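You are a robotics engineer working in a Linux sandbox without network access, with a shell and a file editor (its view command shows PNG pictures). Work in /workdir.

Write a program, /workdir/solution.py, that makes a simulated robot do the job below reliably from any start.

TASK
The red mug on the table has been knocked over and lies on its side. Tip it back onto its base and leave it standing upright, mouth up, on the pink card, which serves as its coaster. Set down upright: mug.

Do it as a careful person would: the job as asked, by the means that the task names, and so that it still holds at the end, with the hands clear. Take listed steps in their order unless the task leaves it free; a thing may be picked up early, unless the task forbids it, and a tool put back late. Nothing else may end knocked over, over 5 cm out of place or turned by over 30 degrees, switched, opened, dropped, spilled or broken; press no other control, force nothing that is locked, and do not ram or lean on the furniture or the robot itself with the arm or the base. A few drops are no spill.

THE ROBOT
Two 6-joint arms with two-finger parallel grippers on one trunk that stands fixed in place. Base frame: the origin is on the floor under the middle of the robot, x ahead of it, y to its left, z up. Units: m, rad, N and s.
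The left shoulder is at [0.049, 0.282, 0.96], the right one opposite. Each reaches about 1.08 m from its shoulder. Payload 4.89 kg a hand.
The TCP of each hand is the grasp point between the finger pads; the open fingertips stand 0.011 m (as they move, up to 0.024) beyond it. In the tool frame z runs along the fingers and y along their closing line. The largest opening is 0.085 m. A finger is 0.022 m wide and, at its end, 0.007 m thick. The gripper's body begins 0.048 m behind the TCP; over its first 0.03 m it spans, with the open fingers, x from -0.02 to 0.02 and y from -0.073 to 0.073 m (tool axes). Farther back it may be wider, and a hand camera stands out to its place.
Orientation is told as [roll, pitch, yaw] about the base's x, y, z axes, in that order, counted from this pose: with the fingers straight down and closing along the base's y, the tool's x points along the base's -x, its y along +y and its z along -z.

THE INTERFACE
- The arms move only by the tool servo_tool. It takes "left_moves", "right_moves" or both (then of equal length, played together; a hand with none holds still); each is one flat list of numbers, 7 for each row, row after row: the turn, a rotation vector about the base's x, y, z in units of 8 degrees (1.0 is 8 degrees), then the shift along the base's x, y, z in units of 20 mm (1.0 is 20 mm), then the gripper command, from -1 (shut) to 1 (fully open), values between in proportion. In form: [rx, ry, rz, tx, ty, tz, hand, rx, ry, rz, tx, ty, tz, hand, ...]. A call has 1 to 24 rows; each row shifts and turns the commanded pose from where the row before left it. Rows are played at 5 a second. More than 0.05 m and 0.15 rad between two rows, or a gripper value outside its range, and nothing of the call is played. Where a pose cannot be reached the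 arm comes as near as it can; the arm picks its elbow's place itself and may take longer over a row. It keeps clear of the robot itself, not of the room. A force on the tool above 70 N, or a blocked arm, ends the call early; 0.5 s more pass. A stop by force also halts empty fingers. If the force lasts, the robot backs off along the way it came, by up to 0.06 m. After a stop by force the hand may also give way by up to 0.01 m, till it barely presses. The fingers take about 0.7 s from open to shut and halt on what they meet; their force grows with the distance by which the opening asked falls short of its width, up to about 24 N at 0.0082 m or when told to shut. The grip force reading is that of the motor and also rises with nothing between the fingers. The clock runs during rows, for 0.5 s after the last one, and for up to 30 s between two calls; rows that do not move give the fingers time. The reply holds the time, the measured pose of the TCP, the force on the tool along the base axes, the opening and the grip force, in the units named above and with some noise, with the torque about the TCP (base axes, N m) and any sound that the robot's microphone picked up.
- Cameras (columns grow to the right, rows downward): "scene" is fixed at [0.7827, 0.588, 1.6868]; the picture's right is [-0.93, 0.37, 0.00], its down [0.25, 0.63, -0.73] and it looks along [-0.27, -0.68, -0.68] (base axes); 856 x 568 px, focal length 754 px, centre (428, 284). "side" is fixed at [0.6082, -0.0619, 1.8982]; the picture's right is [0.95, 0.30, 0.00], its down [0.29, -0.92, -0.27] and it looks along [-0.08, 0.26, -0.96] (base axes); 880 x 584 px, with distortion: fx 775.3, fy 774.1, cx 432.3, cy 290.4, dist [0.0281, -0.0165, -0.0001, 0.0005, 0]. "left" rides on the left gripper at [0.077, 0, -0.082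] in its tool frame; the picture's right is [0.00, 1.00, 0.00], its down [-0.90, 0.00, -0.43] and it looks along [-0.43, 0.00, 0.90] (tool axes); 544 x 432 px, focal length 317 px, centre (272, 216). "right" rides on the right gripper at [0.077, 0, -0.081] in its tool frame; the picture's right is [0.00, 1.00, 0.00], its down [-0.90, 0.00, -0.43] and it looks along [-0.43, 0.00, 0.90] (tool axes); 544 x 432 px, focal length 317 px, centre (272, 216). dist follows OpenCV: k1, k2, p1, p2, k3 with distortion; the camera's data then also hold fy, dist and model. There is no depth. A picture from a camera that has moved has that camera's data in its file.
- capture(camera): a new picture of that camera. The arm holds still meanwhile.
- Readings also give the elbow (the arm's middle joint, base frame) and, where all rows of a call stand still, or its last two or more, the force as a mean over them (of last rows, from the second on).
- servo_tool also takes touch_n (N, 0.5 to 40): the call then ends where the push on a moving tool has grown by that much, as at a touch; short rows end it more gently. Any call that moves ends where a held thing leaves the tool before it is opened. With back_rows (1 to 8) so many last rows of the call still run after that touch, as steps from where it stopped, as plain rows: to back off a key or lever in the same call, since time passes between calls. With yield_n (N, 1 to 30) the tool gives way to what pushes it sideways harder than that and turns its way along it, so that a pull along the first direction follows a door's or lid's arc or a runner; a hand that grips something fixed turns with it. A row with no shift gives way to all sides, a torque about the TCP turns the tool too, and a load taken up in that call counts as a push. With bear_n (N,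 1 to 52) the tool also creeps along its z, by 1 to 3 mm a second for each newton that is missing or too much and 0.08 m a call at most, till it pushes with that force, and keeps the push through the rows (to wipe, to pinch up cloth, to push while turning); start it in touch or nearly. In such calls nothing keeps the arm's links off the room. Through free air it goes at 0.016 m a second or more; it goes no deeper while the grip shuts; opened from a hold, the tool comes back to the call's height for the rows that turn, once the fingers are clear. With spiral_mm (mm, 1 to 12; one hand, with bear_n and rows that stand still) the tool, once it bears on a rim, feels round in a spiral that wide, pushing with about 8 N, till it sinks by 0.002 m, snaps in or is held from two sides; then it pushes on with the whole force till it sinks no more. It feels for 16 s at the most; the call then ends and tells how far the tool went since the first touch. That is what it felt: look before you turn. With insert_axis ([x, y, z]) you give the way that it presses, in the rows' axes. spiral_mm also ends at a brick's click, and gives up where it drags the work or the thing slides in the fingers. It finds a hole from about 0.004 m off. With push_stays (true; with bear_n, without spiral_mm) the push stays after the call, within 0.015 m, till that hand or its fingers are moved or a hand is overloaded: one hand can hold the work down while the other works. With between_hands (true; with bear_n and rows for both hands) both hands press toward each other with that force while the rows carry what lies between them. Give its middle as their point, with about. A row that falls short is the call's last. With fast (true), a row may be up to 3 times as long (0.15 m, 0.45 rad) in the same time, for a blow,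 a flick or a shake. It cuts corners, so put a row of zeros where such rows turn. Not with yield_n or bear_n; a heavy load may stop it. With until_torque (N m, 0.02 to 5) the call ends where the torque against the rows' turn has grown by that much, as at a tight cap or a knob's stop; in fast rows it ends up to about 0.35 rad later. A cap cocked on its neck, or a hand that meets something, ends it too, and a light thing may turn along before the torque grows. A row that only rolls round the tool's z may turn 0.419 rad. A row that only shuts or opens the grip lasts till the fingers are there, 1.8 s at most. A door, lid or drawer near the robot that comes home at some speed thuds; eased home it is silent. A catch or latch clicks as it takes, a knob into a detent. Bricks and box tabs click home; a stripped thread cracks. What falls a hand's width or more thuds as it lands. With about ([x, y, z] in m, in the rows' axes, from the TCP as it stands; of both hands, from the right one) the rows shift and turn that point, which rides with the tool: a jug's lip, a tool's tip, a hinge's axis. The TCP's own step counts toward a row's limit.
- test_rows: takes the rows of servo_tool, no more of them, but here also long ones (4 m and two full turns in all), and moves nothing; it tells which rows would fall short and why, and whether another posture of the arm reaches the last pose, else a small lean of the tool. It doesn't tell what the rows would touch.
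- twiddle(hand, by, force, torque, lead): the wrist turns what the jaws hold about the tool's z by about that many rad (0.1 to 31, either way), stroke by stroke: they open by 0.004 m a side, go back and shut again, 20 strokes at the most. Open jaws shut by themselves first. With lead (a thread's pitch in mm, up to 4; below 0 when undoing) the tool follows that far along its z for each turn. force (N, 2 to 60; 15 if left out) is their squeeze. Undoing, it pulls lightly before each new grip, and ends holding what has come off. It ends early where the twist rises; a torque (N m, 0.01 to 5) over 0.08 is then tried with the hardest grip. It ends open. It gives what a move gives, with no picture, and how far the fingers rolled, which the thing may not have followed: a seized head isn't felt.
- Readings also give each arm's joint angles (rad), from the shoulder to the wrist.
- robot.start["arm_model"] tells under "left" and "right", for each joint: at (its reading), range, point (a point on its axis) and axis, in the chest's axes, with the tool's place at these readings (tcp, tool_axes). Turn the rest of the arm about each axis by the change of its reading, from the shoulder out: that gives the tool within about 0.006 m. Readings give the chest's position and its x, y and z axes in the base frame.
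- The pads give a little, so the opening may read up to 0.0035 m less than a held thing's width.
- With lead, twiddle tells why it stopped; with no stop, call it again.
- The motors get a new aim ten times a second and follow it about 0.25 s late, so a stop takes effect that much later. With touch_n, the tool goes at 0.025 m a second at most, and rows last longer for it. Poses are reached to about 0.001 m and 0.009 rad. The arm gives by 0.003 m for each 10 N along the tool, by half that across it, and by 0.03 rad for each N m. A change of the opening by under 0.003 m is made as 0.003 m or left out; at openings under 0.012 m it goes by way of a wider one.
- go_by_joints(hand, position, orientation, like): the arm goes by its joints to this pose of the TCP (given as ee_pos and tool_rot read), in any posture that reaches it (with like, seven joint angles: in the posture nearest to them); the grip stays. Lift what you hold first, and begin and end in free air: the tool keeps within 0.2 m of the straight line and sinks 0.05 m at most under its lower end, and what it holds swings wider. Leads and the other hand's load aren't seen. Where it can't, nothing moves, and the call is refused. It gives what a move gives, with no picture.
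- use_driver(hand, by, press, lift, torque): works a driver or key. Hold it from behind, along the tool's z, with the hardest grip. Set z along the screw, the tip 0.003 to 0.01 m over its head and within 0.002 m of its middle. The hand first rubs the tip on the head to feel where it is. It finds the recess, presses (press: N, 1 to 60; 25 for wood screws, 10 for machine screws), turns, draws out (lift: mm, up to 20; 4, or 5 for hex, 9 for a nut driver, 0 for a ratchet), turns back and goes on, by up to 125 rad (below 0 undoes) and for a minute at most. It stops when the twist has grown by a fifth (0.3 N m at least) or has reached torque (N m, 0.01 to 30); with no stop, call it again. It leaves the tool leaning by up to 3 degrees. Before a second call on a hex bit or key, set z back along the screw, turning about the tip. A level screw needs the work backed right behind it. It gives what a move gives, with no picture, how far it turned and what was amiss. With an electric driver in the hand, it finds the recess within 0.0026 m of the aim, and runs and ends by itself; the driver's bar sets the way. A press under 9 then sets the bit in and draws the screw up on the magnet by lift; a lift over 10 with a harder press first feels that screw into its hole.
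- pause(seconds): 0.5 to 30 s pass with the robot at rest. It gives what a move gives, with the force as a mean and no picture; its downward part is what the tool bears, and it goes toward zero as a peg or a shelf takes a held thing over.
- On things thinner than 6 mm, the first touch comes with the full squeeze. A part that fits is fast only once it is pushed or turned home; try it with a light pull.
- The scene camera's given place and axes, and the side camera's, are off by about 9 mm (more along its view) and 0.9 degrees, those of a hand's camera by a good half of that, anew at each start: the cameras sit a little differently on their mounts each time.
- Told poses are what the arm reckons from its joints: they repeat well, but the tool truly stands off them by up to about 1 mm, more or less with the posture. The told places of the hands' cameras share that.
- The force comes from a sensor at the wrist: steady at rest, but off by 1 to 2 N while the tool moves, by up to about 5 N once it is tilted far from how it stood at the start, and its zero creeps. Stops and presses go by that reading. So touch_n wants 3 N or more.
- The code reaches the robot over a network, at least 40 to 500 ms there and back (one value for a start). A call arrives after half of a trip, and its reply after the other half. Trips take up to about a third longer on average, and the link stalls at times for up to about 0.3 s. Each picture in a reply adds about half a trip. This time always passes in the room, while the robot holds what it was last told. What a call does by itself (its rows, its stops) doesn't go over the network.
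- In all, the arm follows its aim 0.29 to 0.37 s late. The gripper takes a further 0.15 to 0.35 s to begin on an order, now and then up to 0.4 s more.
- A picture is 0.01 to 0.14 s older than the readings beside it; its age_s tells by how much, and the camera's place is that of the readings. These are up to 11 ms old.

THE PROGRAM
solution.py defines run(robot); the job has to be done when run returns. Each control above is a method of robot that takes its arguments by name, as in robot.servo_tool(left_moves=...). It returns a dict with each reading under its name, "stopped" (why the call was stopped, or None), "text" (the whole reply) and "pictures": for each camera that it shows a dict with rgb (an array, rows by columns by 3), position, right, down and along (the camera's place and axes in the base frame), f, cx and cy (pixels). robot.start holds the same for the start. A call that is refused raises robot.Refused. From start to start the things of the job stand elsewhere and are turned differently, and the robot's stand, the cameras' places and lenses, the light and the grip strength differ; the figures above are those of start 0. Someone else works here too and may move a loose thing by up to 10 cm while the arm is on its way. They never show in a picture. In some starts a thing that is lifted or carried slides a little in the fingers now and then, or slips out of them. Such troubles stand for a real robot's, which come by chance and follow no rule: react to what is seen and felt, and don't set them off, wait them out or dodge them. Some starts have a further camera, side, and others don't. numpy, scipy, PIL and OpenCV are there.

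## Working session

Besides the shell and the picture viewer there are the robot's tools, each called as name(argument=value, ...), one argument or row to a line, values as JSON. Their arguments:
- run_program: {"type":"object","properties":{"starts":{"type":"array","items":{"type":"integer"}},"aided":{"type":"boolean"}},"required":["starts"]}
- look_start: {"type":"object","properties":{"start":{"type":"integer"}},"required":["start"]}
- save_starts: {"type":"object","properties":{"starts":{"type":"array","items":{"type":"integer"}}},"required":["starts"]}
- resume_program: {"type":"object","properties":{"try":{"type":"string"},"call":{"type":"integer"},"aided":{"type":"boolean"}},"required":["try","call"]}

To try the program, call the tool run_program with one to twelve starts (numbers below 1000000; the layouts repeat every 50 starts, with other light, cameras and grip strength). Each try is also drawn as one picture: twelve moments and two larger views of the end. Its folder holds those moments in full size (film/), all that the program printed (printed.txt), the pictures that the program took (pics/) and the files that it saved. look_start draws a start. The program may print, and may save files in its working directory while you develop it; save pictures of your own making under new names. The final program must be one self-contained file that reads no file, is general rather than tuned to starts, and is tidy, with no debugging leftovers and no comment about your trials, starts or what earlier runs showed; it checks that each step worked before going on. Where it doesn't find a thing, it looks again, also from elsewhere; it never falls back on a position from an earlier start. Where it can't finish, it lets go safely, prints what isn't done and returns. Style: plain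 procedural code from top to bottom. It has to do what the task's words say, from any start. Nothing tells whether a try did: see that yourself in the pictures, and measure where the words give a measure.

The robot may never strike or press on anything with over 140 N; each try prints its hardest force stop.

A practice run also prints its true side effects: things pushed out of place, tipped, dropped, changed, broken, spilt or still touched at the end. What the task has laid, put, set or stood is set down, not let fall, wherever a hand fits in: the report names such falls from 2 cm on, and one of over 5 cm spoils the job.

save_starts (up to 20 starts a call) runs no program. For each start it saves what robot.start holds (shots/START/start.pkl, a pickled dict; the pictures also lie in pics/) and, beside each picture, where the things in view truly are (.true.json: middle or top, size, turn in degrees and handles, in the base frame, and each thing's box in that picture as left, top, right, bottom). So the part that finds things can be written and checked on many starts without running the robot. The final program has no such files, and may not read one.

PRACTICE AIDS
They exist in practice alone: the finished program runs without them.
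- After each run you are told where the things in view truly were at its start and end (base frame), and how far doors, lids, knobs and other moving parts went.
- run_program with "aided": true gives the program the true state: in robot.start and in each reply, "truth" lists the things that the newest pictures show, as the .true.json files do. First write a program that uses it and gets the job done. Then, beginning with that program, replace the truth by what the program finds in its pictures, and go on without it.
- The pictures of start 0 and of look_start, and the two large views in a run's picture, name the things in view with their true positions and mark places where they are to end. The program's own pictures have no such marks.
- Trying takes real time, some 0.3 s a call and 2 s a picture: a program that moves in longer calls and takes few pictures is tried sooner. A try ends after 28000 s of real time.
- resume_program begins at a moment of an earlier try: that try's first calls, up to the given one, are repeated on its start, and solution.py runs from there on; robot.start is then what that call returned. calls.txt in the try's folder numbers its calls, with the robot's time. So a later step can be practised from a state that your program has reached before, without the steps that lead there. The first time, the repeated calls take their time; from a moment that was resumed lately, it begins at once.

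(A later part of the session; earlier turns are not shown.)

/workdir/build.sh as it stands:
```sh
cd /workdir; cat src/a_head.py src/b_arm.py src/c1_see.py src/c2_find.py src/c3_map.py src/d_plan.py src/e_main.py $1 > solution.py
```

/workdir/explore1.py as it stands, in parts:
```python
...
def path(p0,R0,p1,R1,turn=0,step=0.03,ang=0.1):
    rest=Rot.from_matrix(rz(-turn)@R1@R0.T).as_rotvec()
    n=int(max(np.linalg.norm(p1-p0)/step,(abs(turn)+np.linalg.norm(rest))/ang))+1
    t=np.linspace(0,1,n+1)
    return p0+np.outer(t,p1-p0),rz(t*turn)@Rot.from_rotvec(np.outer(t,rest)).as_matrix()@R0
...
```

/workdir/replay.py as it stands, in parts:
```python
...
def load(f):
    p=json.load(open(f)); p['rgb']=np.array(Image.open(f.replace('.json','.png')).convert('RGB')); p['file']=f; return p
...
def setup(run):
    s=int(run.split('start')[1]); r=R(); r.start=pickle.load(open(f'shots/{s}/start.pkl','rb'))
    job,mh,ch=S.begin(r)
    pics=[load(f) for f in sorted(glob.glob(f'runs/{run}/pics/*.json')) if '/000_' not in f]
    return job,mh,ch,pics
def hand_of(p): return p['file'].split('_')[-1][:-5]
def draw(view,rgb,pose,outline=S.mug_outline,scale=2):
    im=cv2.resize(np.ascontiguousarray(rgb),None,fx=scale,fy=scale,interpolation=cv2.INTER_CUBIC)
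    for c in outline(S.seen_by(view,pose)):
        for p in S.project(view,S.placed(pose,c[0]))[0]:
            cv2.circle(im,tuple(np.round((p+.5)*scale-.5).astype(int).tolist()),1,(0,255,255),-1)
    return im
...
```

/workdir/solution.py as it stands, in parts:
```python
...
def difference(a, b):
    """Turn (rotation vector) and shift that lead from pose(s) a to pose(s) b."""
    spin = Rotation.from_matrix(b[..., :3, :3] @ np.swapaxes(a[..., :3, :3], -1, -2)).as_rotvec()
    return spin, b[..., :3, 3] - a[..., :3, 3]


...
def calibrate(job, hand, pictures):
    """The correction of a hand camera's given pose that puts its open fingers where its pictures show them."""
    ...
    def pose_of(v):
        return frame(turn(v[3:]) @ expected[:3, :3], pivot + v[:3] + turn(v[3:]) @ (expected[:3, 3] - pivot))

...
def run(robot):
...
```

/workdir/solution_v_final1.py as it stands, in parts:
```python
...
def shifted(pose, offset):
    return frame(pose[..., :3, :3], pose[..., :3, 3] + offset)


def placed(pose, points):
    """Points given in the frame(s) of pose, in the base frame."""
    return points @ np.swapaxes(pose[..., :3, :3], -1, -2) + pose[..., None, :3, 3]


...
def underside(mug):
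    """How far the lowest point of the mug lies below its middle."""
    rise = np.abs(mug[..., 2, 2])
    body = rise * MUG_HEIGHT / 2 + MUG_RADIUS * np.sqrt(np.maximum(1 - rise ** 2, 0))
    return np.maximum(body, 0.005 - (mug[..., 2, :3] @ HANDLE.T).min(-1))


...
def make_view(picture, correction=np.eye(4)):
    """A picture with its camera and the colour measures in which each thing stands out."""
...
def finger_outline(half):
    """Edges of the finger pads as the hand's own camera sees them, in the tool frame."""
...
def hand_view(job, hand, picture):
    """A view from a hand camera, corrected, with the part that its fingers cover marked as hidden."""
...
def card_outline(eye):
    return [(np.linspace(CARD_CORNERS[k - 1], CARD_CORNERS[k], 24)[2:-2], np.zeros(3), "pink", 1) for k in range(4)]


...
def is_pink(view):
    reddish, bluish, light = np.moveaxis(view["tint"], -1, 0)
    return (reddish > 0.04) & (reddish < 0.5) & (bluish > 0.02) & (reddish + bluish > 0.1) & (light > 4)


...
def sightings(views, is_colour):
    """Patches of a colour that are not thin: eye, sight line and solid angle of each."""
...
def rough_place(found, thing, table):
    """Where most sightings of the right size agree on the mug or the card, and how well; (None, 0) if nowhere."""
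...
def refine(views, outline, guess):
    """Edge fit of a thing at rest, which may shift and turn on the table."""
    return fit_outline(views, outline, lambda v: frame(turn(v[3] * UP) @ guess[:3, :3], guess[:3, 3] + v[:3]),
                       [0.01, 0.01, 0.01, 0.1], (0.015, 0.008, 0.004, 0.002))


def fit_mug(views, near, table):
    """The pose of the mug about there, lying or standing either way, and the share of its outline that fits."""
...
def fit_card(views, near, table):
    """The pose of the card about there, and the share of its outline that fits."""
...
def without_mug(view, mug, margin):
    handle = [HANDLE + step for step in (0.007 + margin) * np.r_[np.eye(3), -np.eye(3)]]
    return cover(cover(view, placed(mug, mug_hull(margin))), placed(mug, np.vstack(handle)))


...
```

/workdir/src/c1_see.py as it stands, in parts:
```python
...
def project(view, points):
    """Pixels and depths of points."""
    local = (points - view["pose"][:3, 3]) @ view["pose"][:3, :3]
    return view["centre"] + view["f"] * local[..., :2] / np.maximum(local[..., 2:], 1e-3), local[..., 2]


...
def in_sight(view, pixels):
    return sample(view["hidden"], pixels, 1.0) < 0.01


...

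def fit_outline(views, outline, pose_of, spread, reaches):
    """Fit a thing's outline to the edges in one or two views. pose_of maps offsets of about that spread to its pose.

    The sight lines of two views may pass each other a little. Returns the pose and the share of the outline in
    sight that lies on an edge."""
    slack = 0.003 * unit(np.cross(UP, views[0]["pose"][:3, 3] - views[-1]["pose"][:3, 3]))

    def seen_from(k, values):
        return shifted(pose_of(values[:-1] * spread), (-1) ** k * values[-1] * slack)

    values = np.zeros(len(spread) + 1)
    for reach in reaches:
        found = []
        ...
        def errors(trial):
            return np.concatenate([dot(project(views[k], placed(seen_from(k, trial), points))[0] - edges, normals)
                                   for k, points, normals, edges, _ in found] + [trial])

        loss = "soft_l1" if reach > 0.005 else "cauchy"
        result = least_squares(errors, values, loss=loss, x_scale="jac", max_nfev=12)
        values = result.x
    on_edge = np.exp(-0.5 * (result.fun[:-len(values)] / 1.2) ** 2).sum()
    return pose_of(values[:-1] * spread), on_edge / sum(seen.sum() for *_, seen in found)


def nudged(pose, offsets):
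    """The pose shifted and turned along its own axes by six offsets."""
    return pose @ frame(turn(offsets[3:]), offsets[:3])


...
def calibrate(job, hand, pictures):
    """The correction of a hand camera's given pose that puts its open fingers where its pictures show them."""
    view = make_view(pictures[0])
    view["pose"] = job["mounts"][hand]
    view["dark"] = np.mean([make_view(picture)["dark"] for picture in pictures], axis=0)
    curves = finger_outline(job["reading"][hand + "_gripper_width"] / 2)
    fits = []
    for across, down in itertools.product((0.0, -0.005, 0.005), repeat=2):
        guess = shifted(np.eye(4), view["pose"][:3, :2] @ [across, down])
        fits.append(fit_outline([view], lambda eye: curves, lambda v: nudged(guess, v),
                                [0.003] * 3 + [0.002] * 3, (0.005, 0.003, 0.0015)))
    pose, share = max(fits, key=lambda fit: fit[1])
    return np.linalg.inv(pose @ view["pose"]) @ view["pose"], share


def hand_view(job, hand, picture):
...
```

save_starts(
  starts=[43,50,51,52,53,54,55,56,57,58,59,60,61,62,63,64,65,66,67,68],
)

```text
shots/43: start.pkl, pics/000_scene.true.json, pics/000_right.true.json, pics/000_left.true.json, pics/000_side.true.json
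shots/50: start.pkl, pics/000_scene.true.json, pics/000_right.true.json, pics/000_left.true.json, pics/000_side.true.json
shots/51: start.pkl, pics/000_scene.true.json, pics/000_right.true.json, pics/000_left.true.json, pics/000_side.true.json
shots/52: start.pkl, pics/000_scene.true.json, pics/000_right.true.json, pics/000_left.true.json, pics/000_side.true.json
shots/53: start.pkl, pics/000_scene.true.json, pics/000_right.true.json, pics/000_left.true.json, pics/000_side.true.json
shots/54: start.pkl, pics/000_scene.true.json, pics/000_right.true.json, pics/000_left.true.json, pics/000_side.true.json
shots/55: start.pkl, pics/000_scene.true.json, pics/000_right.true.json, pics/000_left.true.json, pics/000_side.true.json
shots/56: start.pkl, pics/000_scene.true.json, pics/000_right.true.json, pics/000_left.true.json, pics/000_side.true.json
shots/57: start.pkl, pics/000_scene.true.json, pics/000_right.true.json, pics/000_left.true.json, pics/000_side.true.json
shots/58: start.pkl, pics/000_scene.true.json, pics/000_right.true.json, pics/000_left.true.json, pics/000_side.true.json
shots/59: start.pkl, pics/000_scene.true.json, pics/000_right.true.json, pics/000_left.true.json, pics/000_side.true.json
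shots/60: start.pkl, pics/000_scene.true.json, pics/000_right.true.json, pics/000_left.true.json, pics/000_side.true.json
shots/61: start.pkl, pics/000_scene.true.json, pics/000_right.true.json, pics/000_left.true.json, pics/000_side.true.json
shots/62: start.pkl, pics/000_scene.true.json, pics/000_right.true.json, pics/000_left.true.json, pics/000_side.true.json
shots/63: start.pkl, pics/000_scene.true.json, pics/000_right.true.json, pics/000_left.true.json, pics/000_side.true.json
shots/64: start.pkl, pics/000_scene.true.json, pics/000_right.true.json, pics/000_left.true.json, pics/000_side.true.json
shots/65: start.pkl, pics/000_scene.true.json, pics/000_right.true.json, pics/000_left.true.json, pics/000_side.true.json
shots/66: start.pkl, pics/000_scene.true.json, pics/000_right.true.json, pics/000_left.true.json, pics/000_side.true.json
shots/67: start.pkl, pics/000_scene.true.json, pics/000_right.true.json, pics/000_left.true.json, pics/000_side.true.json
shots/68: start.pkl, pics/000_scene.true.json, pics/000_right.true.json, pics/000_left.true.json, pics/000_side.true.json
```

```bash
cd /workdir && python - <<'EOF'
p='src/c1_see.py'; s=open(p).read()
old=s[s.index("    fits = []\n    for across, down"):s.index("    return np.linalg.inv(pose @ view")]
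new='''    fits = []
    for offset in sorted(itertools.product(0.008 * np.arange(-2, 3), repeat=3), key=np.linalg.norm):
        guess = shifted(np.eye(4), view["pose"][:3, :3] @ offset)
        fits.append(fit_outline([view], lambda eye: curves, lambda v: nudged(guess, v),
                                [0.003] * 3 + [0.002] * 3, (0.005, 0.003, 0.0015)))
        if len(fits) >= 7 and max(share for _, share in fits) > 0.88:
            break
    pose, share = max(fits, key=lambda fit: fit[1])
'''
open(p,'w').write(s.replace(old,new))
EOF
bash build.sh; ls runs | tr '\n' ' '; nproc; cat shots/40/pics/000_side.true.json | head -c 900
```

```text
002_start0 003_start0 004_start0 005_start1 005_start12 005_start19 005_start2 005_start3 005_start4 005_start5 005_start9 006_start1 006_start2 006_start3 006_start5 007_start4 008_start10 008_start11 008_start13 008_start52 008_start53 008_start6 008_start7 008_start8 009_start0 010_start1 010_start2 010_start3 010_start4 011_start10 011_start11 011_start12 011_start13 011_start14 011_start15 011_start16 011_start5 011_start6 011_start7 011_start8 011_start9 012_start50 012_start51 012_start54 012_start55 012_start56 012_start57 012_start58 012_start59 013_start60 013_start61 013_start62 013_start63 013_start64 013_start69 014_start102 014_start104 014_start119 014_start17 014_start18 014_start19 014_start52 014_start53 014_start65 014_start66 014_start67 014_start68 015_start20 015_start21 015_start22 015_start23 015_start24 015_start25 015_start26 015_start27 015_start28 015_start29 015_start30 015_start31 016_start32 016_start33 016_start34 016_start35 016_start36 016_start37 016_start38 016_start39 016_start40 016_start41 016_start42 016_start43 2
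{"time_s": 0.0, "things": [{"name": "mug", "centre": [0.748, 0.055, 0.851], "size": [0.116, 0.078, 0.095], "yaw": -73.0, "tilt": 89, "foot_top_z": [0.789, 0.912], "handles": [[0.77, 0.011, 0.827]], "box": [396, 399, 457, 459]}, {"name": "job card", "top": [0.607, 0.132, 0.822], "size": [0.12, 0.07], "yaw": -26.0}]}
```

```bash
cd /workdir && grep -n -A18 "^def calibrate" solution.py && cat > t_cal2.py <<'EOF'
from replay import *
import os, time
from multiprocessing import Pool
cv2.setNumThreads(1)
def one(run):
    s=int(run.split('start')[1])
    job,mh,ch,pics=setup(run); rng=np.random.default_rng(s); out=[]
    for a,b in (pics[0:2],pics[2:4]):
        h=hand_of(a); P=[job['robot'].start['pictures'][h],b,a]
        t=time.time(); corr,share=S.calibrate(job,h,P); t=time.time()-t
        true=job['mounts'][h]@corr; given=job['mounts'][h]; errs=[]
        for k in range(2):
            off=rng.uniform(-1,1,3)*[0.018,0.018,0.025]
            job['mounts'][h]=true@S.shifted(np.eye(4),off)
            c2,s2=S.calibrate(job,h,P); d=S.difference(job['mounts'][h]@c2,true)
            errs.append((s2,1000*np.linalg.norm(d[1]),np.degrees(np.linalg.norm(d[0]))))
        job['mounts'][h]=given
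        out.append((run,h,share,corr[:3,3]*1000,t,errs))
    return out
if __name__=='__main__':
    runs=[r for r in sorted(os.listdir('runs')) if r[:3] in('011','012','013','014','015','016') and os.path.exists(f"shots/{r.split('start')[1]}")]
    res=sum(Pool(2).map(one,runs),[]); pickle.dump(res,open('cal2.pkl','wb'))
    sh=np.array([r[2] for r in res]); off=np.array([r[3] for r in res]); E=np.array([e for r in res for e in r[5]])
    print(len(res),'cameras; share min',sh.min(),'offset std',off.std(0),'max',np.abs(off).max(0),'time max',max(r[4] for r in res))
    print('synthetic: share min',E[:,0].min(),'pos err pct',np.percentile(E[:,1],[50,90,99,100]),'rot',np.percentile(E[:,2],[50,90,99,100]))
    for r in res:
        if r[2]<0.88 or any(e[1]>1.5 for e in r[5]): print(r)
EOF
OMP_NUM_THREADS=1 timeout 560 python t_cal2.py
```

```text
358:def calibrate(job, hand, pictures):
359-    """The correction of a hand camera's given pose that puts its open fingers where its pictures show them."""
360-    view = make_view(pictures[0])
361-    view["pose"] = job["mounts"][hand]
362-    view["dark"] = np.mean([make_view(picture)["dark"] for picture in pictures], axis=0)
363-    curves = finger_outline(job["reading"][hand + "_gripper_width"] / 2)
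364-    fits = []
365-    for offset in sorted(itertools.product(0.008 * np.arange(-2, 3), repeat=3), key=np.linalg.norm):
366-        guess = shifted(np.eye(4), view["pose"][:3, :3] @ offset)
367-        fits.append(fit_outline([view], lambda eye: curves, lambda v: nudged(guess, v),
368-                                [0.003] * 3 + [0.002] * 3, (0.005, 0.003, 0.0015)))
369-        if len(fits) >= 7 and max(share for _, share in fits) > 0.88:
370-            break
371-    pose, share = max(fits, key=lambda fit: fit[1])
372-    return np.linalg.inv(pose @ view["pose"]) @ view["pose"], share
373-
374-
375-def hand_view(job, hand, picture):
376-    """A view from a hand camera, corrected, with the part that its fingers cover marked as hidden."""
116 cameras; share min 0.9033116945818949 offset std [3.4821 3.2195 5.306 ] max [10.582   7.8621 12.6732] time max 0.18405485153198242
synthetic: share min 0.8821716725787073 pos err pct [ 0.0826  0.1253 36.8995 37.0914] rot [0.0456 0.0639 0.1198 0.1655]
('011_start11', 'right', np.float64(0.9230412142109152), array([ 6.0293, -1.0259,  9.7006]), 0.13830256462097168, [(np.float64(0.9526186314270892), np.float64(36.96875600679721), np.float64(0.060602896816201846)), (np.float64(0.9290736132923555), np.float64(0.08852463487934059), np.float64(0.048162437751266995))])
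('011_start13', 'right', np.float64(0.9661235420610113), array([ 3.8044, -3.1771, -1.0102]), 0.1354975700378418, [(np.float64(0.8821716725787073), np.float64(37.04190833520755), np.float64(0.01068419203377876)), (np.float64(0.9668635245096756), np.float64(0.0633813692388434), np.float64(0.029656528554747347))])
('012_start54', 'right', np.float64(0.9353049305521224), array([ 3.9044, -0.9514,  9.3405]), 0.13743019104003906, [(np.float64(0.9539487892499231), np.float64(37.0914097314339), np.float64(0.054606565450233464)), (np.float64(0.9379827116824716), np.float64(0.11047185015705838), np.float64(0.05865301503571371))])
('013_start61', 'right', np.float64(0.9525542776594287), array([-3.3376, -3.053 , -6.6116]), 0.13449454307556152, [(np.float64(0.9706067646894668), np.float64(0.2365884746928063), np.float64(0.041416725221643455)), (np.float64(0.9865685447482321), np.float64(36.745397683456396), np.float64(0.0186570512322716))])
```

```bash
cd /workdir && cat > t_cal3.py <<'EOF'
from replay import *
job,mh,ch,pics=setup('011_start11'); rng=np.random.default_rng(11); ims=[]
for a,b in (pics[0:2],pics[2:4]):
    h=hand_of(a); P=[job['robot'].start['pictures'][h],b,a]
    corr,share=S.calibrate(job,h,P); true=job['mounts'][h]@corr; given=job['mounts'][h]
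    for k in range(2):
        off=rng.uniform(-1,1,3)*[0.018,0.018,0.025]
        job['mounts'][h]=true@S.shifted(np.eye(4),off)
        c2,s2=S.calibrate(job,h,P); d=np.linalg.inv(true)@job['mounts'][h]@c2
        print(h,off,s2,d[:3,3],c2[:3,3])
        if np.linalg.norm(d[:3,3])>0.005:
            view=S.make_view(P[0]); curves=S.finger_outline(0.0853/2); img=np.mean([p['rgb'] for p in P],0).astype(np.uint8)
            ims+=[draw(dict(view,pose=p),img,np.eye(4),lambda e:curves)[460:] for p in (true,job['mounts'][h]@c2)]
Image.fromarray(np.vstack(ims)).save('view/m.png')
EOF
python t_cal3.py
```

```text
left [-0.0134 -0.      0.0051] 0.9484158293442704 [-0.      0.0001 -0.    ] [ 0.0134  0.0001 -0.0051]
left [-0.017  -0.0127  0.0214] 0.943907406402287 [-0.      0.0001  0.    ] [ 0.017   0.0128 -0.0214]
right [-0.0155 -0.0133  0.0224] 0.9526186314270892 [-0.0002 -0.014   0.0342] [ 0.0153 -0.0007  0.0118]
right [ 0.0044 -0.0047  0.0006] 0.9290736132923555 [-0.      0.0001 -0.    ] [-0.0044  0.0048 -0.0006]
```

View /workdir/view/m.png

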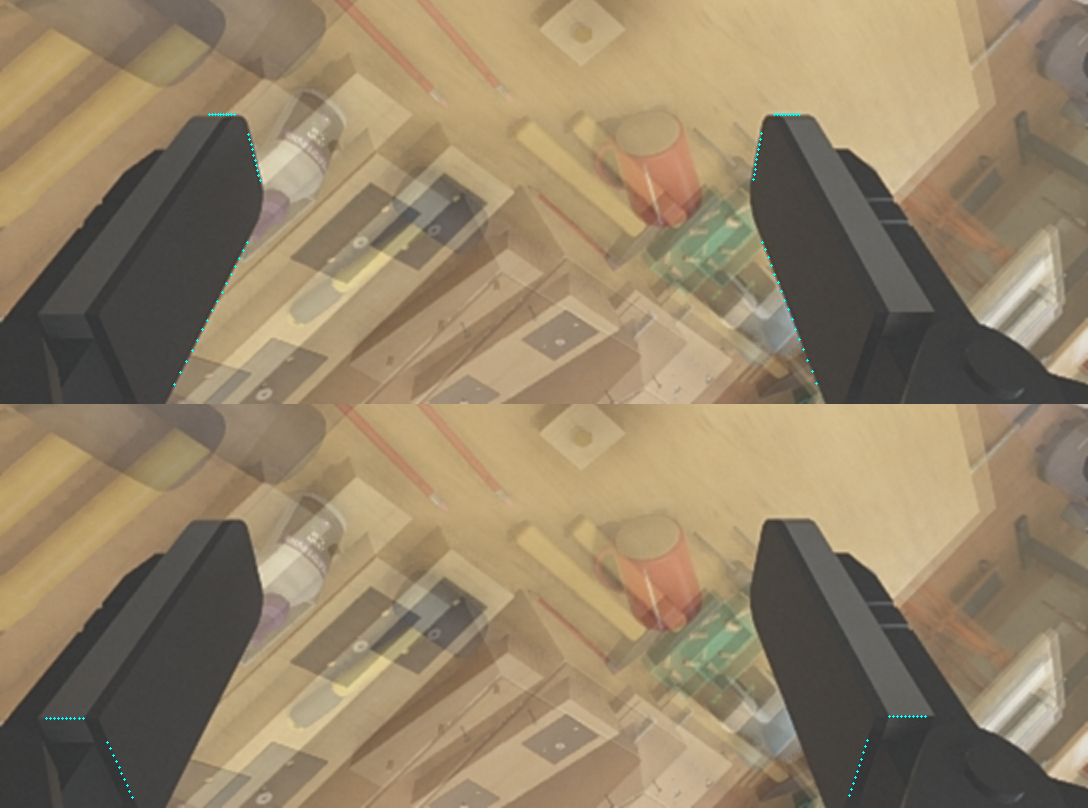

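```bash
cd /workdir && python - <<'EOF'
p='src/c1_see.py'; s=open(p).read()
old=s[s.index("    fits = []\n    for offset in"):s.index("        if len(fits) >= 7")]
new='''    points, fits = np.vstack([curve[0] for curve in curves]), []
    for offset in sorted(itertools.product(0.008 * np.arange(-2, 3), repeat=3), key=np.linalg.norm):
        guess = shifted(np.eye(4), view["pose"][:3, :3] @ offset)
        pose, share = fit_outline([view], lambda eye: curves, lambda v: nudged(guess, v),
                                  [0.003] * 3 + [0.002] * 3, (0.005, 0.003, 0.0015))
        fits.append((pose, share * in_sight(view, project(view, placed(pose, points))[0]).mean()))
'''
open(p,'w').write(s.replace(old,new))
EOF
bash build.sh; OMP_NUM_THREADS=1 timeout 560 python t_cal2.py
```

```text
116 cameras; share min 0.8819689125820732 offset std [3.4821 3.2195 5.306 ] max [10.582   7.8621 12.6732] time max 0.18358206748962402
synthetic: share min 0.8876264447034494 pos err pct [0.082  0.1184 0.3805 0.5447] rot [0.0456 0.0638 0.1198 0.1655]
```

```bash
cd /workdir && cat > t_bias.py <<'EOF'
from replay import *
import os
from multiprocessing import Pool
cv2.setNumThreads(1)
def truth(s):
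    out={}
    for f in glob.glob(f'shots/{s}/pics/*.true.json'):
        for t in json.load(open(f))['things']:
            if t['name']=='mug': out['mug']=t
            if t['name']=='job card': out['card']=np.array(t.get('top',t.get('centre')))
    return out
def one(run):
    s=int(run.split('start')[1]); job,mh,ch,pics=setup(run); T=truth(s)
    for a,b in (pics[0:2],pics[2:4]):
        h=hand_of(a); job['corrections'][h],_=S.calibrate(job,h,[job['robot'].start['pictures'][h],b,a])
    V=[S.hand_view(job,hand_of(p),p) for p in pics[:9]]
    mug,ms=S.fit_mug([V[1],V[3]],mh,job['table']); table=mug[2,3]-S.underside(mug)
    card,cs=S.fit_card([S.without_mug(v,mug,0.005) for v in (V[5],V[7])],T['card'],table)
    seen,ss=S.refine([V[8]],S.mug_outline,mug)
    return run,mug[:3,3]-T['mug']['centre'],seen[:3,3]-T['mug']['centre'],card[:3,3]-T['card'],ms,cs,ss
if __name__=='__main__':
    runs=[r for r in sorted(os.listdir('runs')) if r[:3] in('011','015','016')]
    res=Pool(2).map(one,runs); pickle.dump(res,open('bias.pkl','wb'))
    far,near,card=(1000*np.array([r[k] for r in res]) for k in (1,2,3)); m=np.median(near,0); far-=m; near-=m
    print('far std',far.std(0),'near std',near.std(0),'card mean/std',card.mean(0),card.std(0))
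    b=near-far; print('near-far norm',np.sort(np.linalg.norm(b,axis=1))[-8:],'card err',np.sort(np.linalg.norm(card[:,:2],axis=1))[-8:])
    print('card + b std',(card+b).std(0),'card + b/2',(card+b/2).std(0))
    for r,f,n,c in zip(res,far,near,card):
        if r[0][-2:] in('32','35','40','41','21'): print(r[0],'far',f.round(1),'near',n.round(1),'card',c.round(1),np.round(r[4:],2))
EOF
OMP_NUM_THREADS=1 python t_bias.py; for s in 32 35; do echo; sed -n 20,110p runs/016_start$s/calls.txt | sed 's/servo_tool/S/; s/capture/c/; s/ s / /' | tr '\n' ';'; done
```

```text
far std [1.2467 1.1324 1.7104] near std [0.5566 0.7474 0.8272] card mean/std [-0.5404 -0.5066  0.634 ] [1.4109 1.1483 1.8429]
near-far norm [4.8481 5.0861 5.0875 5.2235 5.2947 5.4124 7.0462 8.8329] card err [2.4323 2.668  2.7219 3.2958 3.4511 3.4561 3.6349 3.6519]
card + b std [0.7014 0.8115 0.9532] card + b/2 [0.929  0.7392 1.1477]
015_start21 far [-4.6 -0.9 -1.8] near [-1.2  0.  -0.6] card [-2.7  0.2  1.6] [0.9  0.98 0.74]
016_start32 far [-1.  -2.5 -5.9] near [0.  2.1 1.6] card [-0.5 -2.6 -3.9] [0.9  0.92 0.73]
016_start35 far [-2.9 -0.8 -2.4] near [-0.8 -0.3  0. ] card [-1.8  0.2  0.3] [0.9  0.98 0.73]
016_start40 far [-4.7 -0.8  0.5] near [ 0.3 -0.6 -1. ] card [-3.4 -0.3  3.7] [0.87 0.99 0.73]
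016_start41 far [-3.3  2.3 -0.8] near [0.  0.1 0. ] card [-2.7  2.5  1.9] [0.9  0.98 0.74]

20 36.6 c;21 37.8 S;22 41.7 S;23 43.6 S;24 43.9 c;25 45.2 S;26 45.5 c;27 46.0 c;28 48.5 S;29 48.7 c;30 49.2 c;31 51.7 S;32 51.9 c;33 52.4 c;34 54.9 S;35 55.1 c;36 55.6 c;37 58.1 S;38 58.4 c;39 58.8 c;40 61.2 S;41 61.5 c;42 62.0 c;43 64.5 S;44 64.7 c;45 65.2 c;46 67.6 S;47 67.9 c;48 68.4 c;49 70.4 S;50 70.7 c;51 71.2 c;52 73.0 S;53 73.3 c;54 73.8 c;55 75.0 S;56 75.3 c;57 75.8 c;58 77.6 S;59 77.9 c;60 78.3 c;61 79.6 S;62 81.2 S;63 82.7 S;64 84.0 S;65 85.9 S;66 88.6 S;67 92.7 S;68 93.0 c;69 94.8 S;70 95.1 c;71 97.7 S;72 98.0 c;73 100.1 S;74 100.4 c;75 102.6 S;76 102.9 c;77 104.7 S;78 105.0 c;79 106.8 S;80 107.1 c;81 108.9 S;82 109.2 c;
20 32.2 c;21 33.9 S;22 37.6 S;23 39.4 S;24 39.5 c;25 40.6 S;26 40.7 c;27 40.9 c;28 43.1 S;29 43.2 c;30 43.5 c;31 45.6 S;32 45.7 c;33 45.9 c;34 47.9 S;35 48.0 c;36 48.2 c;37 50.2 S;38 50.3 c;39 50.5 c;40 52.8 S;41 52.9 c;42 53.1 c;43 55.3 S;44 55.4 c;45 55.6 c;46 57.5 S;47 57.6 c;48 57.7 c;49 59.4 S;50 59.5 c;51 59.7 c;52 61.4 S;53 61.5 c;54 61.6 c;55 63.3 S;56 63.4 c;57 63.6 c;58 65.5 S;59 65.7 c;60 65.8 c;61 66.9 S;62 68.7 S;63 70.5 S;64 73.1 S;65 77.5 S;66 77.6 c;67 79.2 S;68 79.3 c;69 82.5 S;70 82.6 c;71 84.3 S;72 84.4 c;73 86.3 S;74 86.5 c;75 88.1 S;76 88.2 c;77 89.8 S;78 89.9 c;79 91.5 S;80 91.6 c;81 96.9 S;82 97.0 c;83 98.7 S;84 98.8 c;85 103.5 S;86 103.5 c;87 105.2 S;88 105.3 c;89 107.6 S;90 107.7 c;91 109.3 S;92 109.4 c;93 111.7 S;94 111.8 c;95 113.4 S;96 113.5 c;97 113.7 c;98 113.9 c;99 118.8 S;100 118.9 c;101 120.5 S;102 120.6 c;103 124.8 S;104 125.0 c;105 126.6 S;106 126.7 c;
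```

View /workdir/runs/016_start35/film.png

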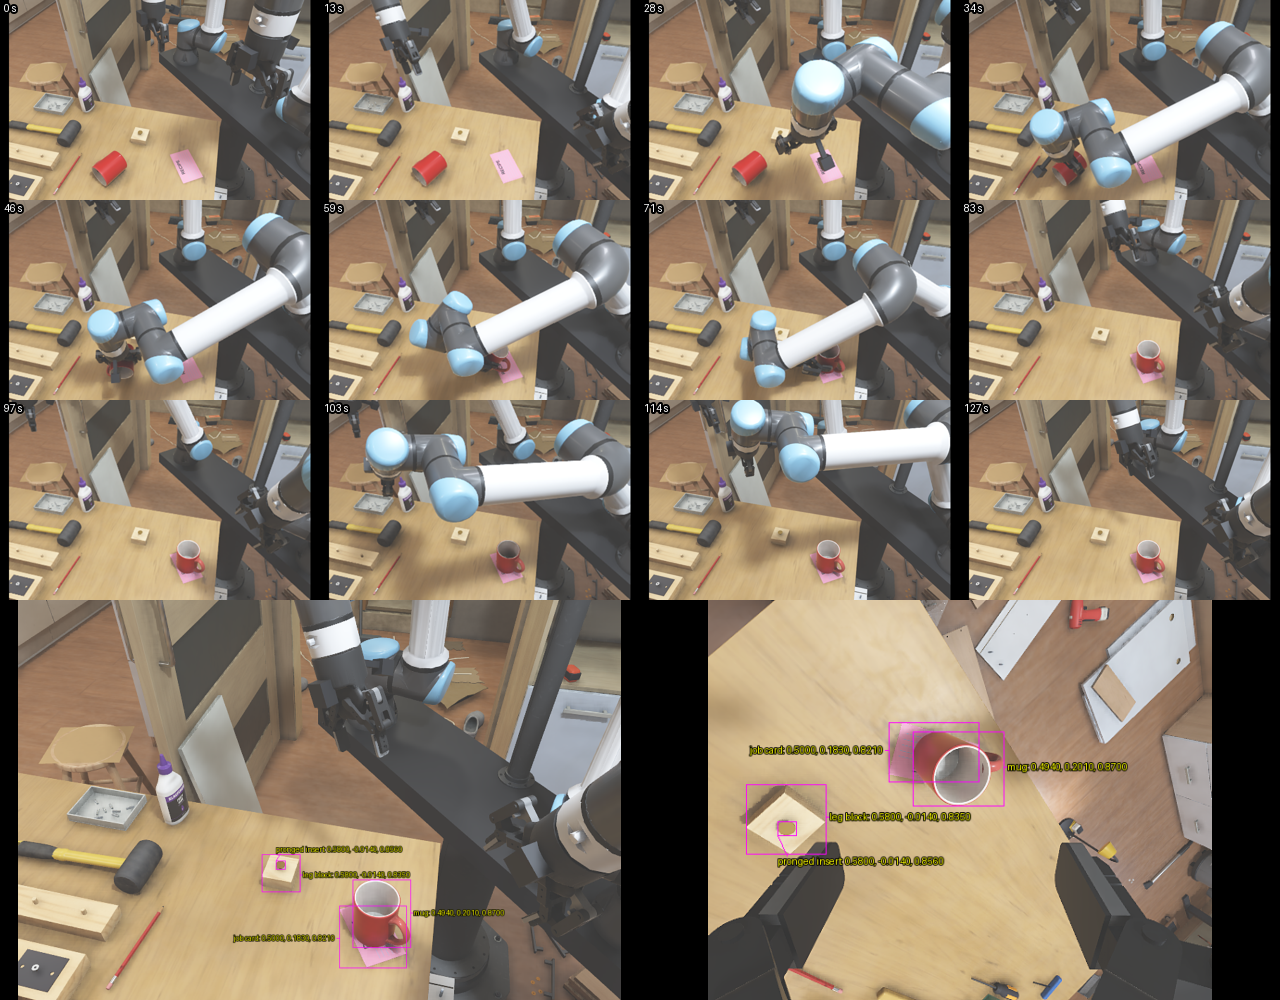

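```bash
cd /workdir && cat > t_final.py <<'EOF'
from replay import *
from t_bias import truth
run=sys.argv[1]; job,mh,ch,pics=setup(run); T=truth(int(run.split('start')[1]))
for a,b in (pics[0:2],pics[2:4]):
    h=hand_of(a); job['corrections'][h],_=S.calibrate(job,h,[job['robot'].start['pictures'][h],b,a])
hp=[p for p in pics if hand_of(p) in S.HANDS]
last=hp[-int(sys.argv[2]):]; print([p['file'].split('/')[-1] for p in last])
V=[S.hand_view(job,hand_of(p),p) for p in last]
mug,ms=S.fit_mug([V[1],V[3]],T['card'],0.821); print('mug',mug[:3,3],ms); table=mug[2,3]-S.underside(mug); ims=[]
for k in range(4,len(V),4):
    views=[S.without_mug(V[k+j],mug,0.005) for j in (1,3)]
    spot=S.rough_place(S.sightings(views,S.is_pink),'card',table)
    card,cs=S.fit_card(views,T['card'],table); print(k,'spot',spot,'card',card[:3,3]-T['card'],np.degrees(np.arctan2(card[1,0],card[0,0])),cs)
    if k==4:
        for v,j in zip(views,(1,3)):
            rgb=last[k+j]['rgb']; m=rgb.copy(); m[S.is_pink(v)]=(0,255,0); m[v['hidden']>0]//=2
            ims.append(np.vstack([draw(v,rgb,card,S.card_outline)[:520],cv2.resize(m,None,fx=2,fy=2)[:520]]))
Image.fromarray(np.hstack(ims)).resize((1632,780)).save('view/m.png')
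EOF
python t_final.py 016_start35 20
```

```text
['078_left.json', '080_left.json', '083_right.json', '085_right.json', '087_left.json', '090_left.json', '092_right.json', '094_right.json', '097_right.json', '099_right.json', '102_left.json', '104_left.json', '106_left.json', '109_left.json', '111_right.json', '113_right.json', '117_left.json', '120_left.json', '122_right.json', '124_right.json']
mug [0.495  0.1834 0.8709] 0.7362088390067401
4 spot (array([ 0.8677, -0.6623,  0.8234]), np.float64(0.9572307462696362)) card [-0.0016  0.0003  0.0002] 78.21229362214245 0.9816114549464505
8 spot (array([ 0.6907, -0.4209,  0.8234]), np.float64(0.5021018959693389)) card [-0.12   -0.12    0.0014] 0.0 0.0
12 spot (array([ 0.7609, -0.4212,  0.8234]), np.float64(0.5215146432455853)) card [-0.12   -0.12    0.0014] 0.0 0.0
16 spot (array([ 0.8634, -0.687 ,  0.8234]), np.float64(0.9729726510415346)) card [-0.0014  0.0003 -0.0002] 78.19833348858612 0.9816612168803368
```

View /workdir/view/m.png

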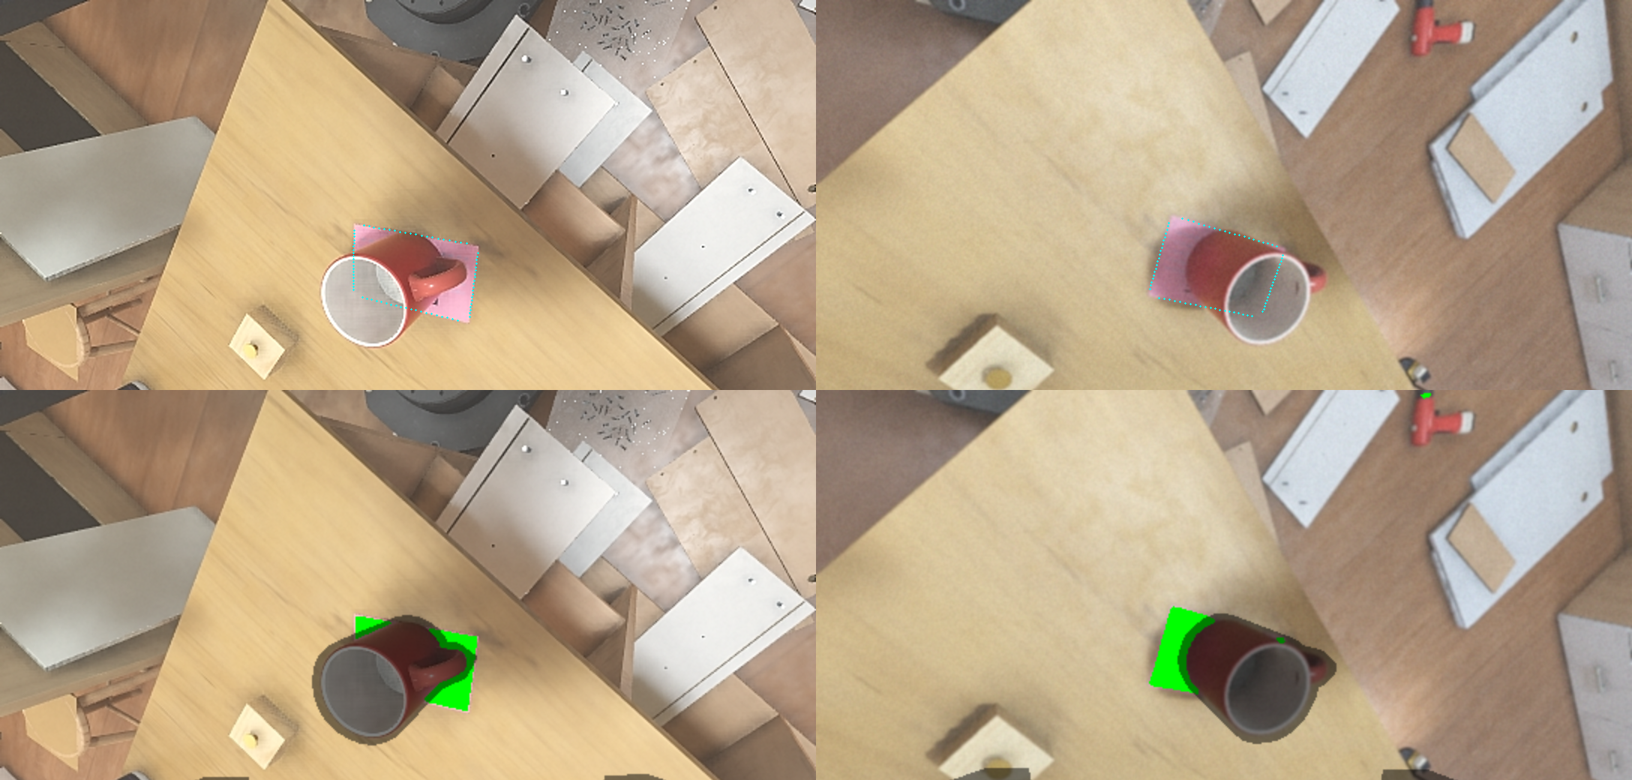

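```bash
cd /workdir && cat > t_rival.py <<'EOF'
from replay import *
from t_bias import truth
job,mh,ch,pics=setup('016_start35'); T=truth(35)
for a,b in (pics[0:2],pics[2:4]):
    h=hand_of(a); job['corrections'][h],_=S.calibrate(job,h,[job['robot'].start['pictures'][h],b,a])
last=[p for p in pics if hand_of(p) in S.HANDS][-20:]; V=[S.hand_view(job,hand_of(p),p) for p in last]
mug,ms=S.fit_mug([V[1],V[3]],T['card'],0.821); table=mug[2,3]-S.underside(mug)
views=[S.without_mug(V[4+j],mug,0.005) for j in (1,3)]
spot=S.rough_place(S.sightings(views,S.is_pink),'card',table)[0]
for place in (T['card'],spot):
    card,cs=S.fit_card(views,place,table)
    pts=np.vstack([c[0] for c in S.card_outline(None)])
    print(card[:3,3],cs,[int(S.in_sight(v,S.project(v,S.placed(card,pts))[0]).sum()) for v in views],'of',len(pts))
Image.fromarray(np.hstack([draw(v,last[4+j]['rgb'],card,S.card_outline) for v,j in zip(views,(1,3))])).resize((1632,648)).save('view/m.png')
EOF
python t_rival.py
```

```text
[0.4984 0.1833 0.8222] 0.9816114549464505 [38, 32] of 80
[ 0.8916 -0.6115  0.8235] 0.9885499566989052 [20, 0] of 80
```

View /workdir/view/m.png

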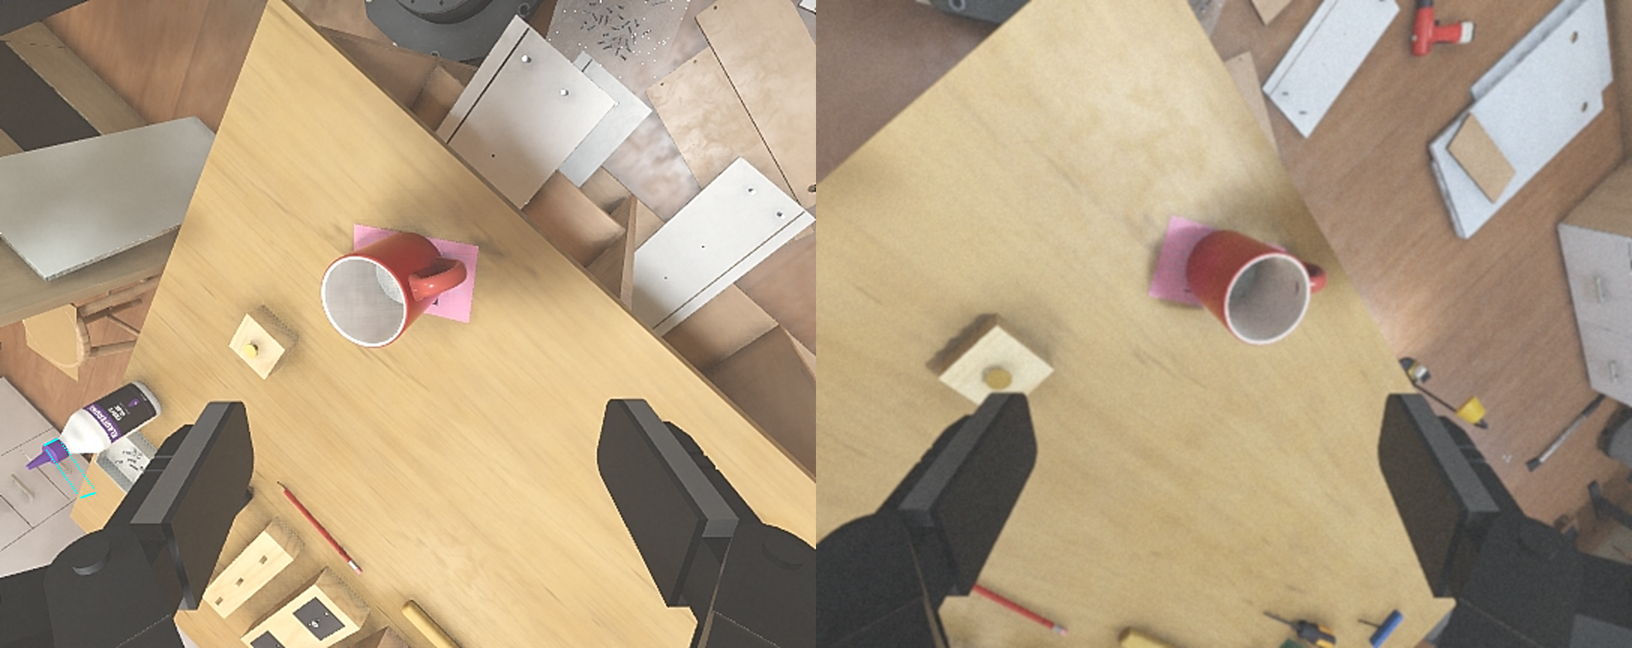

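```bash
cd /workdir && python - <<'EOF'
p='src/c1_see.py'; s=open(p).read()
def rep(a,b):
    global s
    assert s.count(a)==1,a
    s=s.replace(a,b)
rep("def fit_outline(views, outline, pose_of, spread, reaches):","def fit_outline(views, outline, pose_of, spread, reaches, least_seen=0.35):")
rep('''    sight that lies on an edge."""''','''    sight that lies on an edge, which is marked down where less than least_seen of the outline is in sight."""''')
rep('''    return pose_of(values[:-1] * spread), on_edge / sum(seen.sum() for *_, seen in found)''',
'''    seen = np.concatenate([entry[-1] for entry in found])
    return pose_of(values[:-1] * spread), on_edge / max(seen.sum(), least_seen * len(seen))''')
old=s[s.index("    points, fits = np.vstack"):s.index("        if len(fits) >= 7")]
rep(old,'''    fits = []
    for offset in sorted(itertools.product(0.008 * np.arange(-2, 3), repeat=3), key=np.linalg.norm):
        guess = shifted(np.eye(4), view["pose"][:3, :3] @ offset)
        fits.append(fit_outline([view], lambda eye: curves, lambda v: nudged(guess, v),
                                [0.003] * 3 + [0.002] * 3, (0.005, 0.003, 0.0015), least_seen=1.0))
''')
open(p,'w').write(s)
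EOF
bash build.sh; awk 'length>120' solution.py; python t_rival.py; OMP_NUM_THREADS=1 timeout 400 python t_cal2.py; OMP_NUM_THREADS=1 python t_bias.py
```

```text
[0.4984 0.1833 0.8222] 0.9816114549464505 [38, 32] of 80
[ 0.8916 -0.6115  0.8235] 0.3530535559638947 [20, 0] of 80
116 cameras; share min 0.8819689125820731 offset std [3.4821 3.2195 5.306 ] max [10.582   7.8621 12.6732] time max 0.15289616584777832
synthetic: share min 0.8876264447034494 pos err pct [0.082  0.1184 0.3805 0.5447] rot [0.0456 0.0638 0.1198 0.1655]
far std [1.2467 1.1324 1.7104] near std [0.5566 0.7474 0.8272] card mean/std [-0.5404 -0.5066  0.634 ] [1.4109 1.1483 1.8429]
near-far norm [4.8481 5.0861 5.0875 5.2235 5.2947 5.4124 7.0462 8.8329] card err [2.4323 2.668  2.7219 3.2958 3.4511 3.4561 3.6349 3.6519]
card + b std [0.7014 0.8115 0.9532] card + b/2 [0.929  0.7392 1.1477]
015_start21 far [-4.6 -0.9 -1.8] near [-1.2  0.  -0.6] card [-2.7  0.2  1.6] [0.9  0.98 0.74]
016_start32 far [-1.  -2.5 -5.9] near [0.  2.1 1.6] card [-0.5 -2.6 -3.9] [0.9  0.92 0.73]
016_start35 far [-2.9 -0.8 -2.4] near [-0.8 -0.3  0. ] card [-1.8  0.2  0.3] [0.9  0.98 0.73]
016_start40 far [-4.7 -0.8  0.5] near [ 0.3 -0.6 -1. ] card [-3.4 -0.3  3.7] [0.87 0.99 0.73]
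016_start41 far [-3.3  2.3 -0.8] near [0.  0.1 0. ] card [-2.7  2.5  1.9] [0.9  0.98 0.74]
```

```bash
cd /workdir && cat > t_final2.py <<'EOF'
from replay import *
from t_bias import truth
import os
from multiprocessing import Pool
def one(run):
    job,mh,ch,pics=setup(run); T=truth(int(run.split('start')[1]))
    for a,b in (pics[0:2],pics[2:4]):
        h=hand_of(a); job['corrections'][h],_=S.calibrate(job,h,[job['robot'].start['pictures'][h],b,a])
    V=[S.hand_view(job,hand_of(p),p) for p in [p for p in pics if hand_of(p) in S.HANDS][-8:]]
    mug,ms=S.fit_mug([V[5],V[7]],T['card'],0.821); table=mug[2,3]-S.underside(mug)
    views=[S.without_mug(v,mug,0.005) for v in (V[5],V[7])]
    card,cs=S.fit_card(views,T['card'],table); pts=np.vstack([c[0] for c in S.card_outline(None)])
    vis=np.mean([S.in_sight(v,S.project(v,S.placed(card,pts))[0]).mean() for v in views])
    spot=S.rough_place(S.sightings(views,S.is_pink),'card',table)[0]
    rival=0
    if spot is not None:
        c2,s2=S.fit_card(views,spot,table)
        rival=s2 if np.linalg.norm((c2-card)[:2,3])>0.01 else 0
    return ms,cs,vis,rival,1000*np.linalg.norm(card[:2,3]-T['card'][:2])
if __name__=='__main__':
    runs=[r for r in sorted(os.listdir('runs')) if r[:3] in('011','015','016') and r!='016_start40']
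    a=np.array(Pool(2).map(one,runs)); print('mug share, card share, card in sight, rival share, card error'); print(a.min(0)); print(np.median(a,0)); print(a.max(0))
EOF
OMP_NUM_THREADS=1 python t_final2.py
```

```text
mug share, card share, card in sight, rival share, card error
[0.6126 0.9033 0.375  0.     0.1901]
[0.7201 0.9794 0.4625 0.     1.4273]
[0.8534 0.9965 0.6125 0.5382 3.5365]
```

```bash
cd /workdir && cp solution.py solution_v_final2.py && python -c "import solution"
```

```text
(no output)
```

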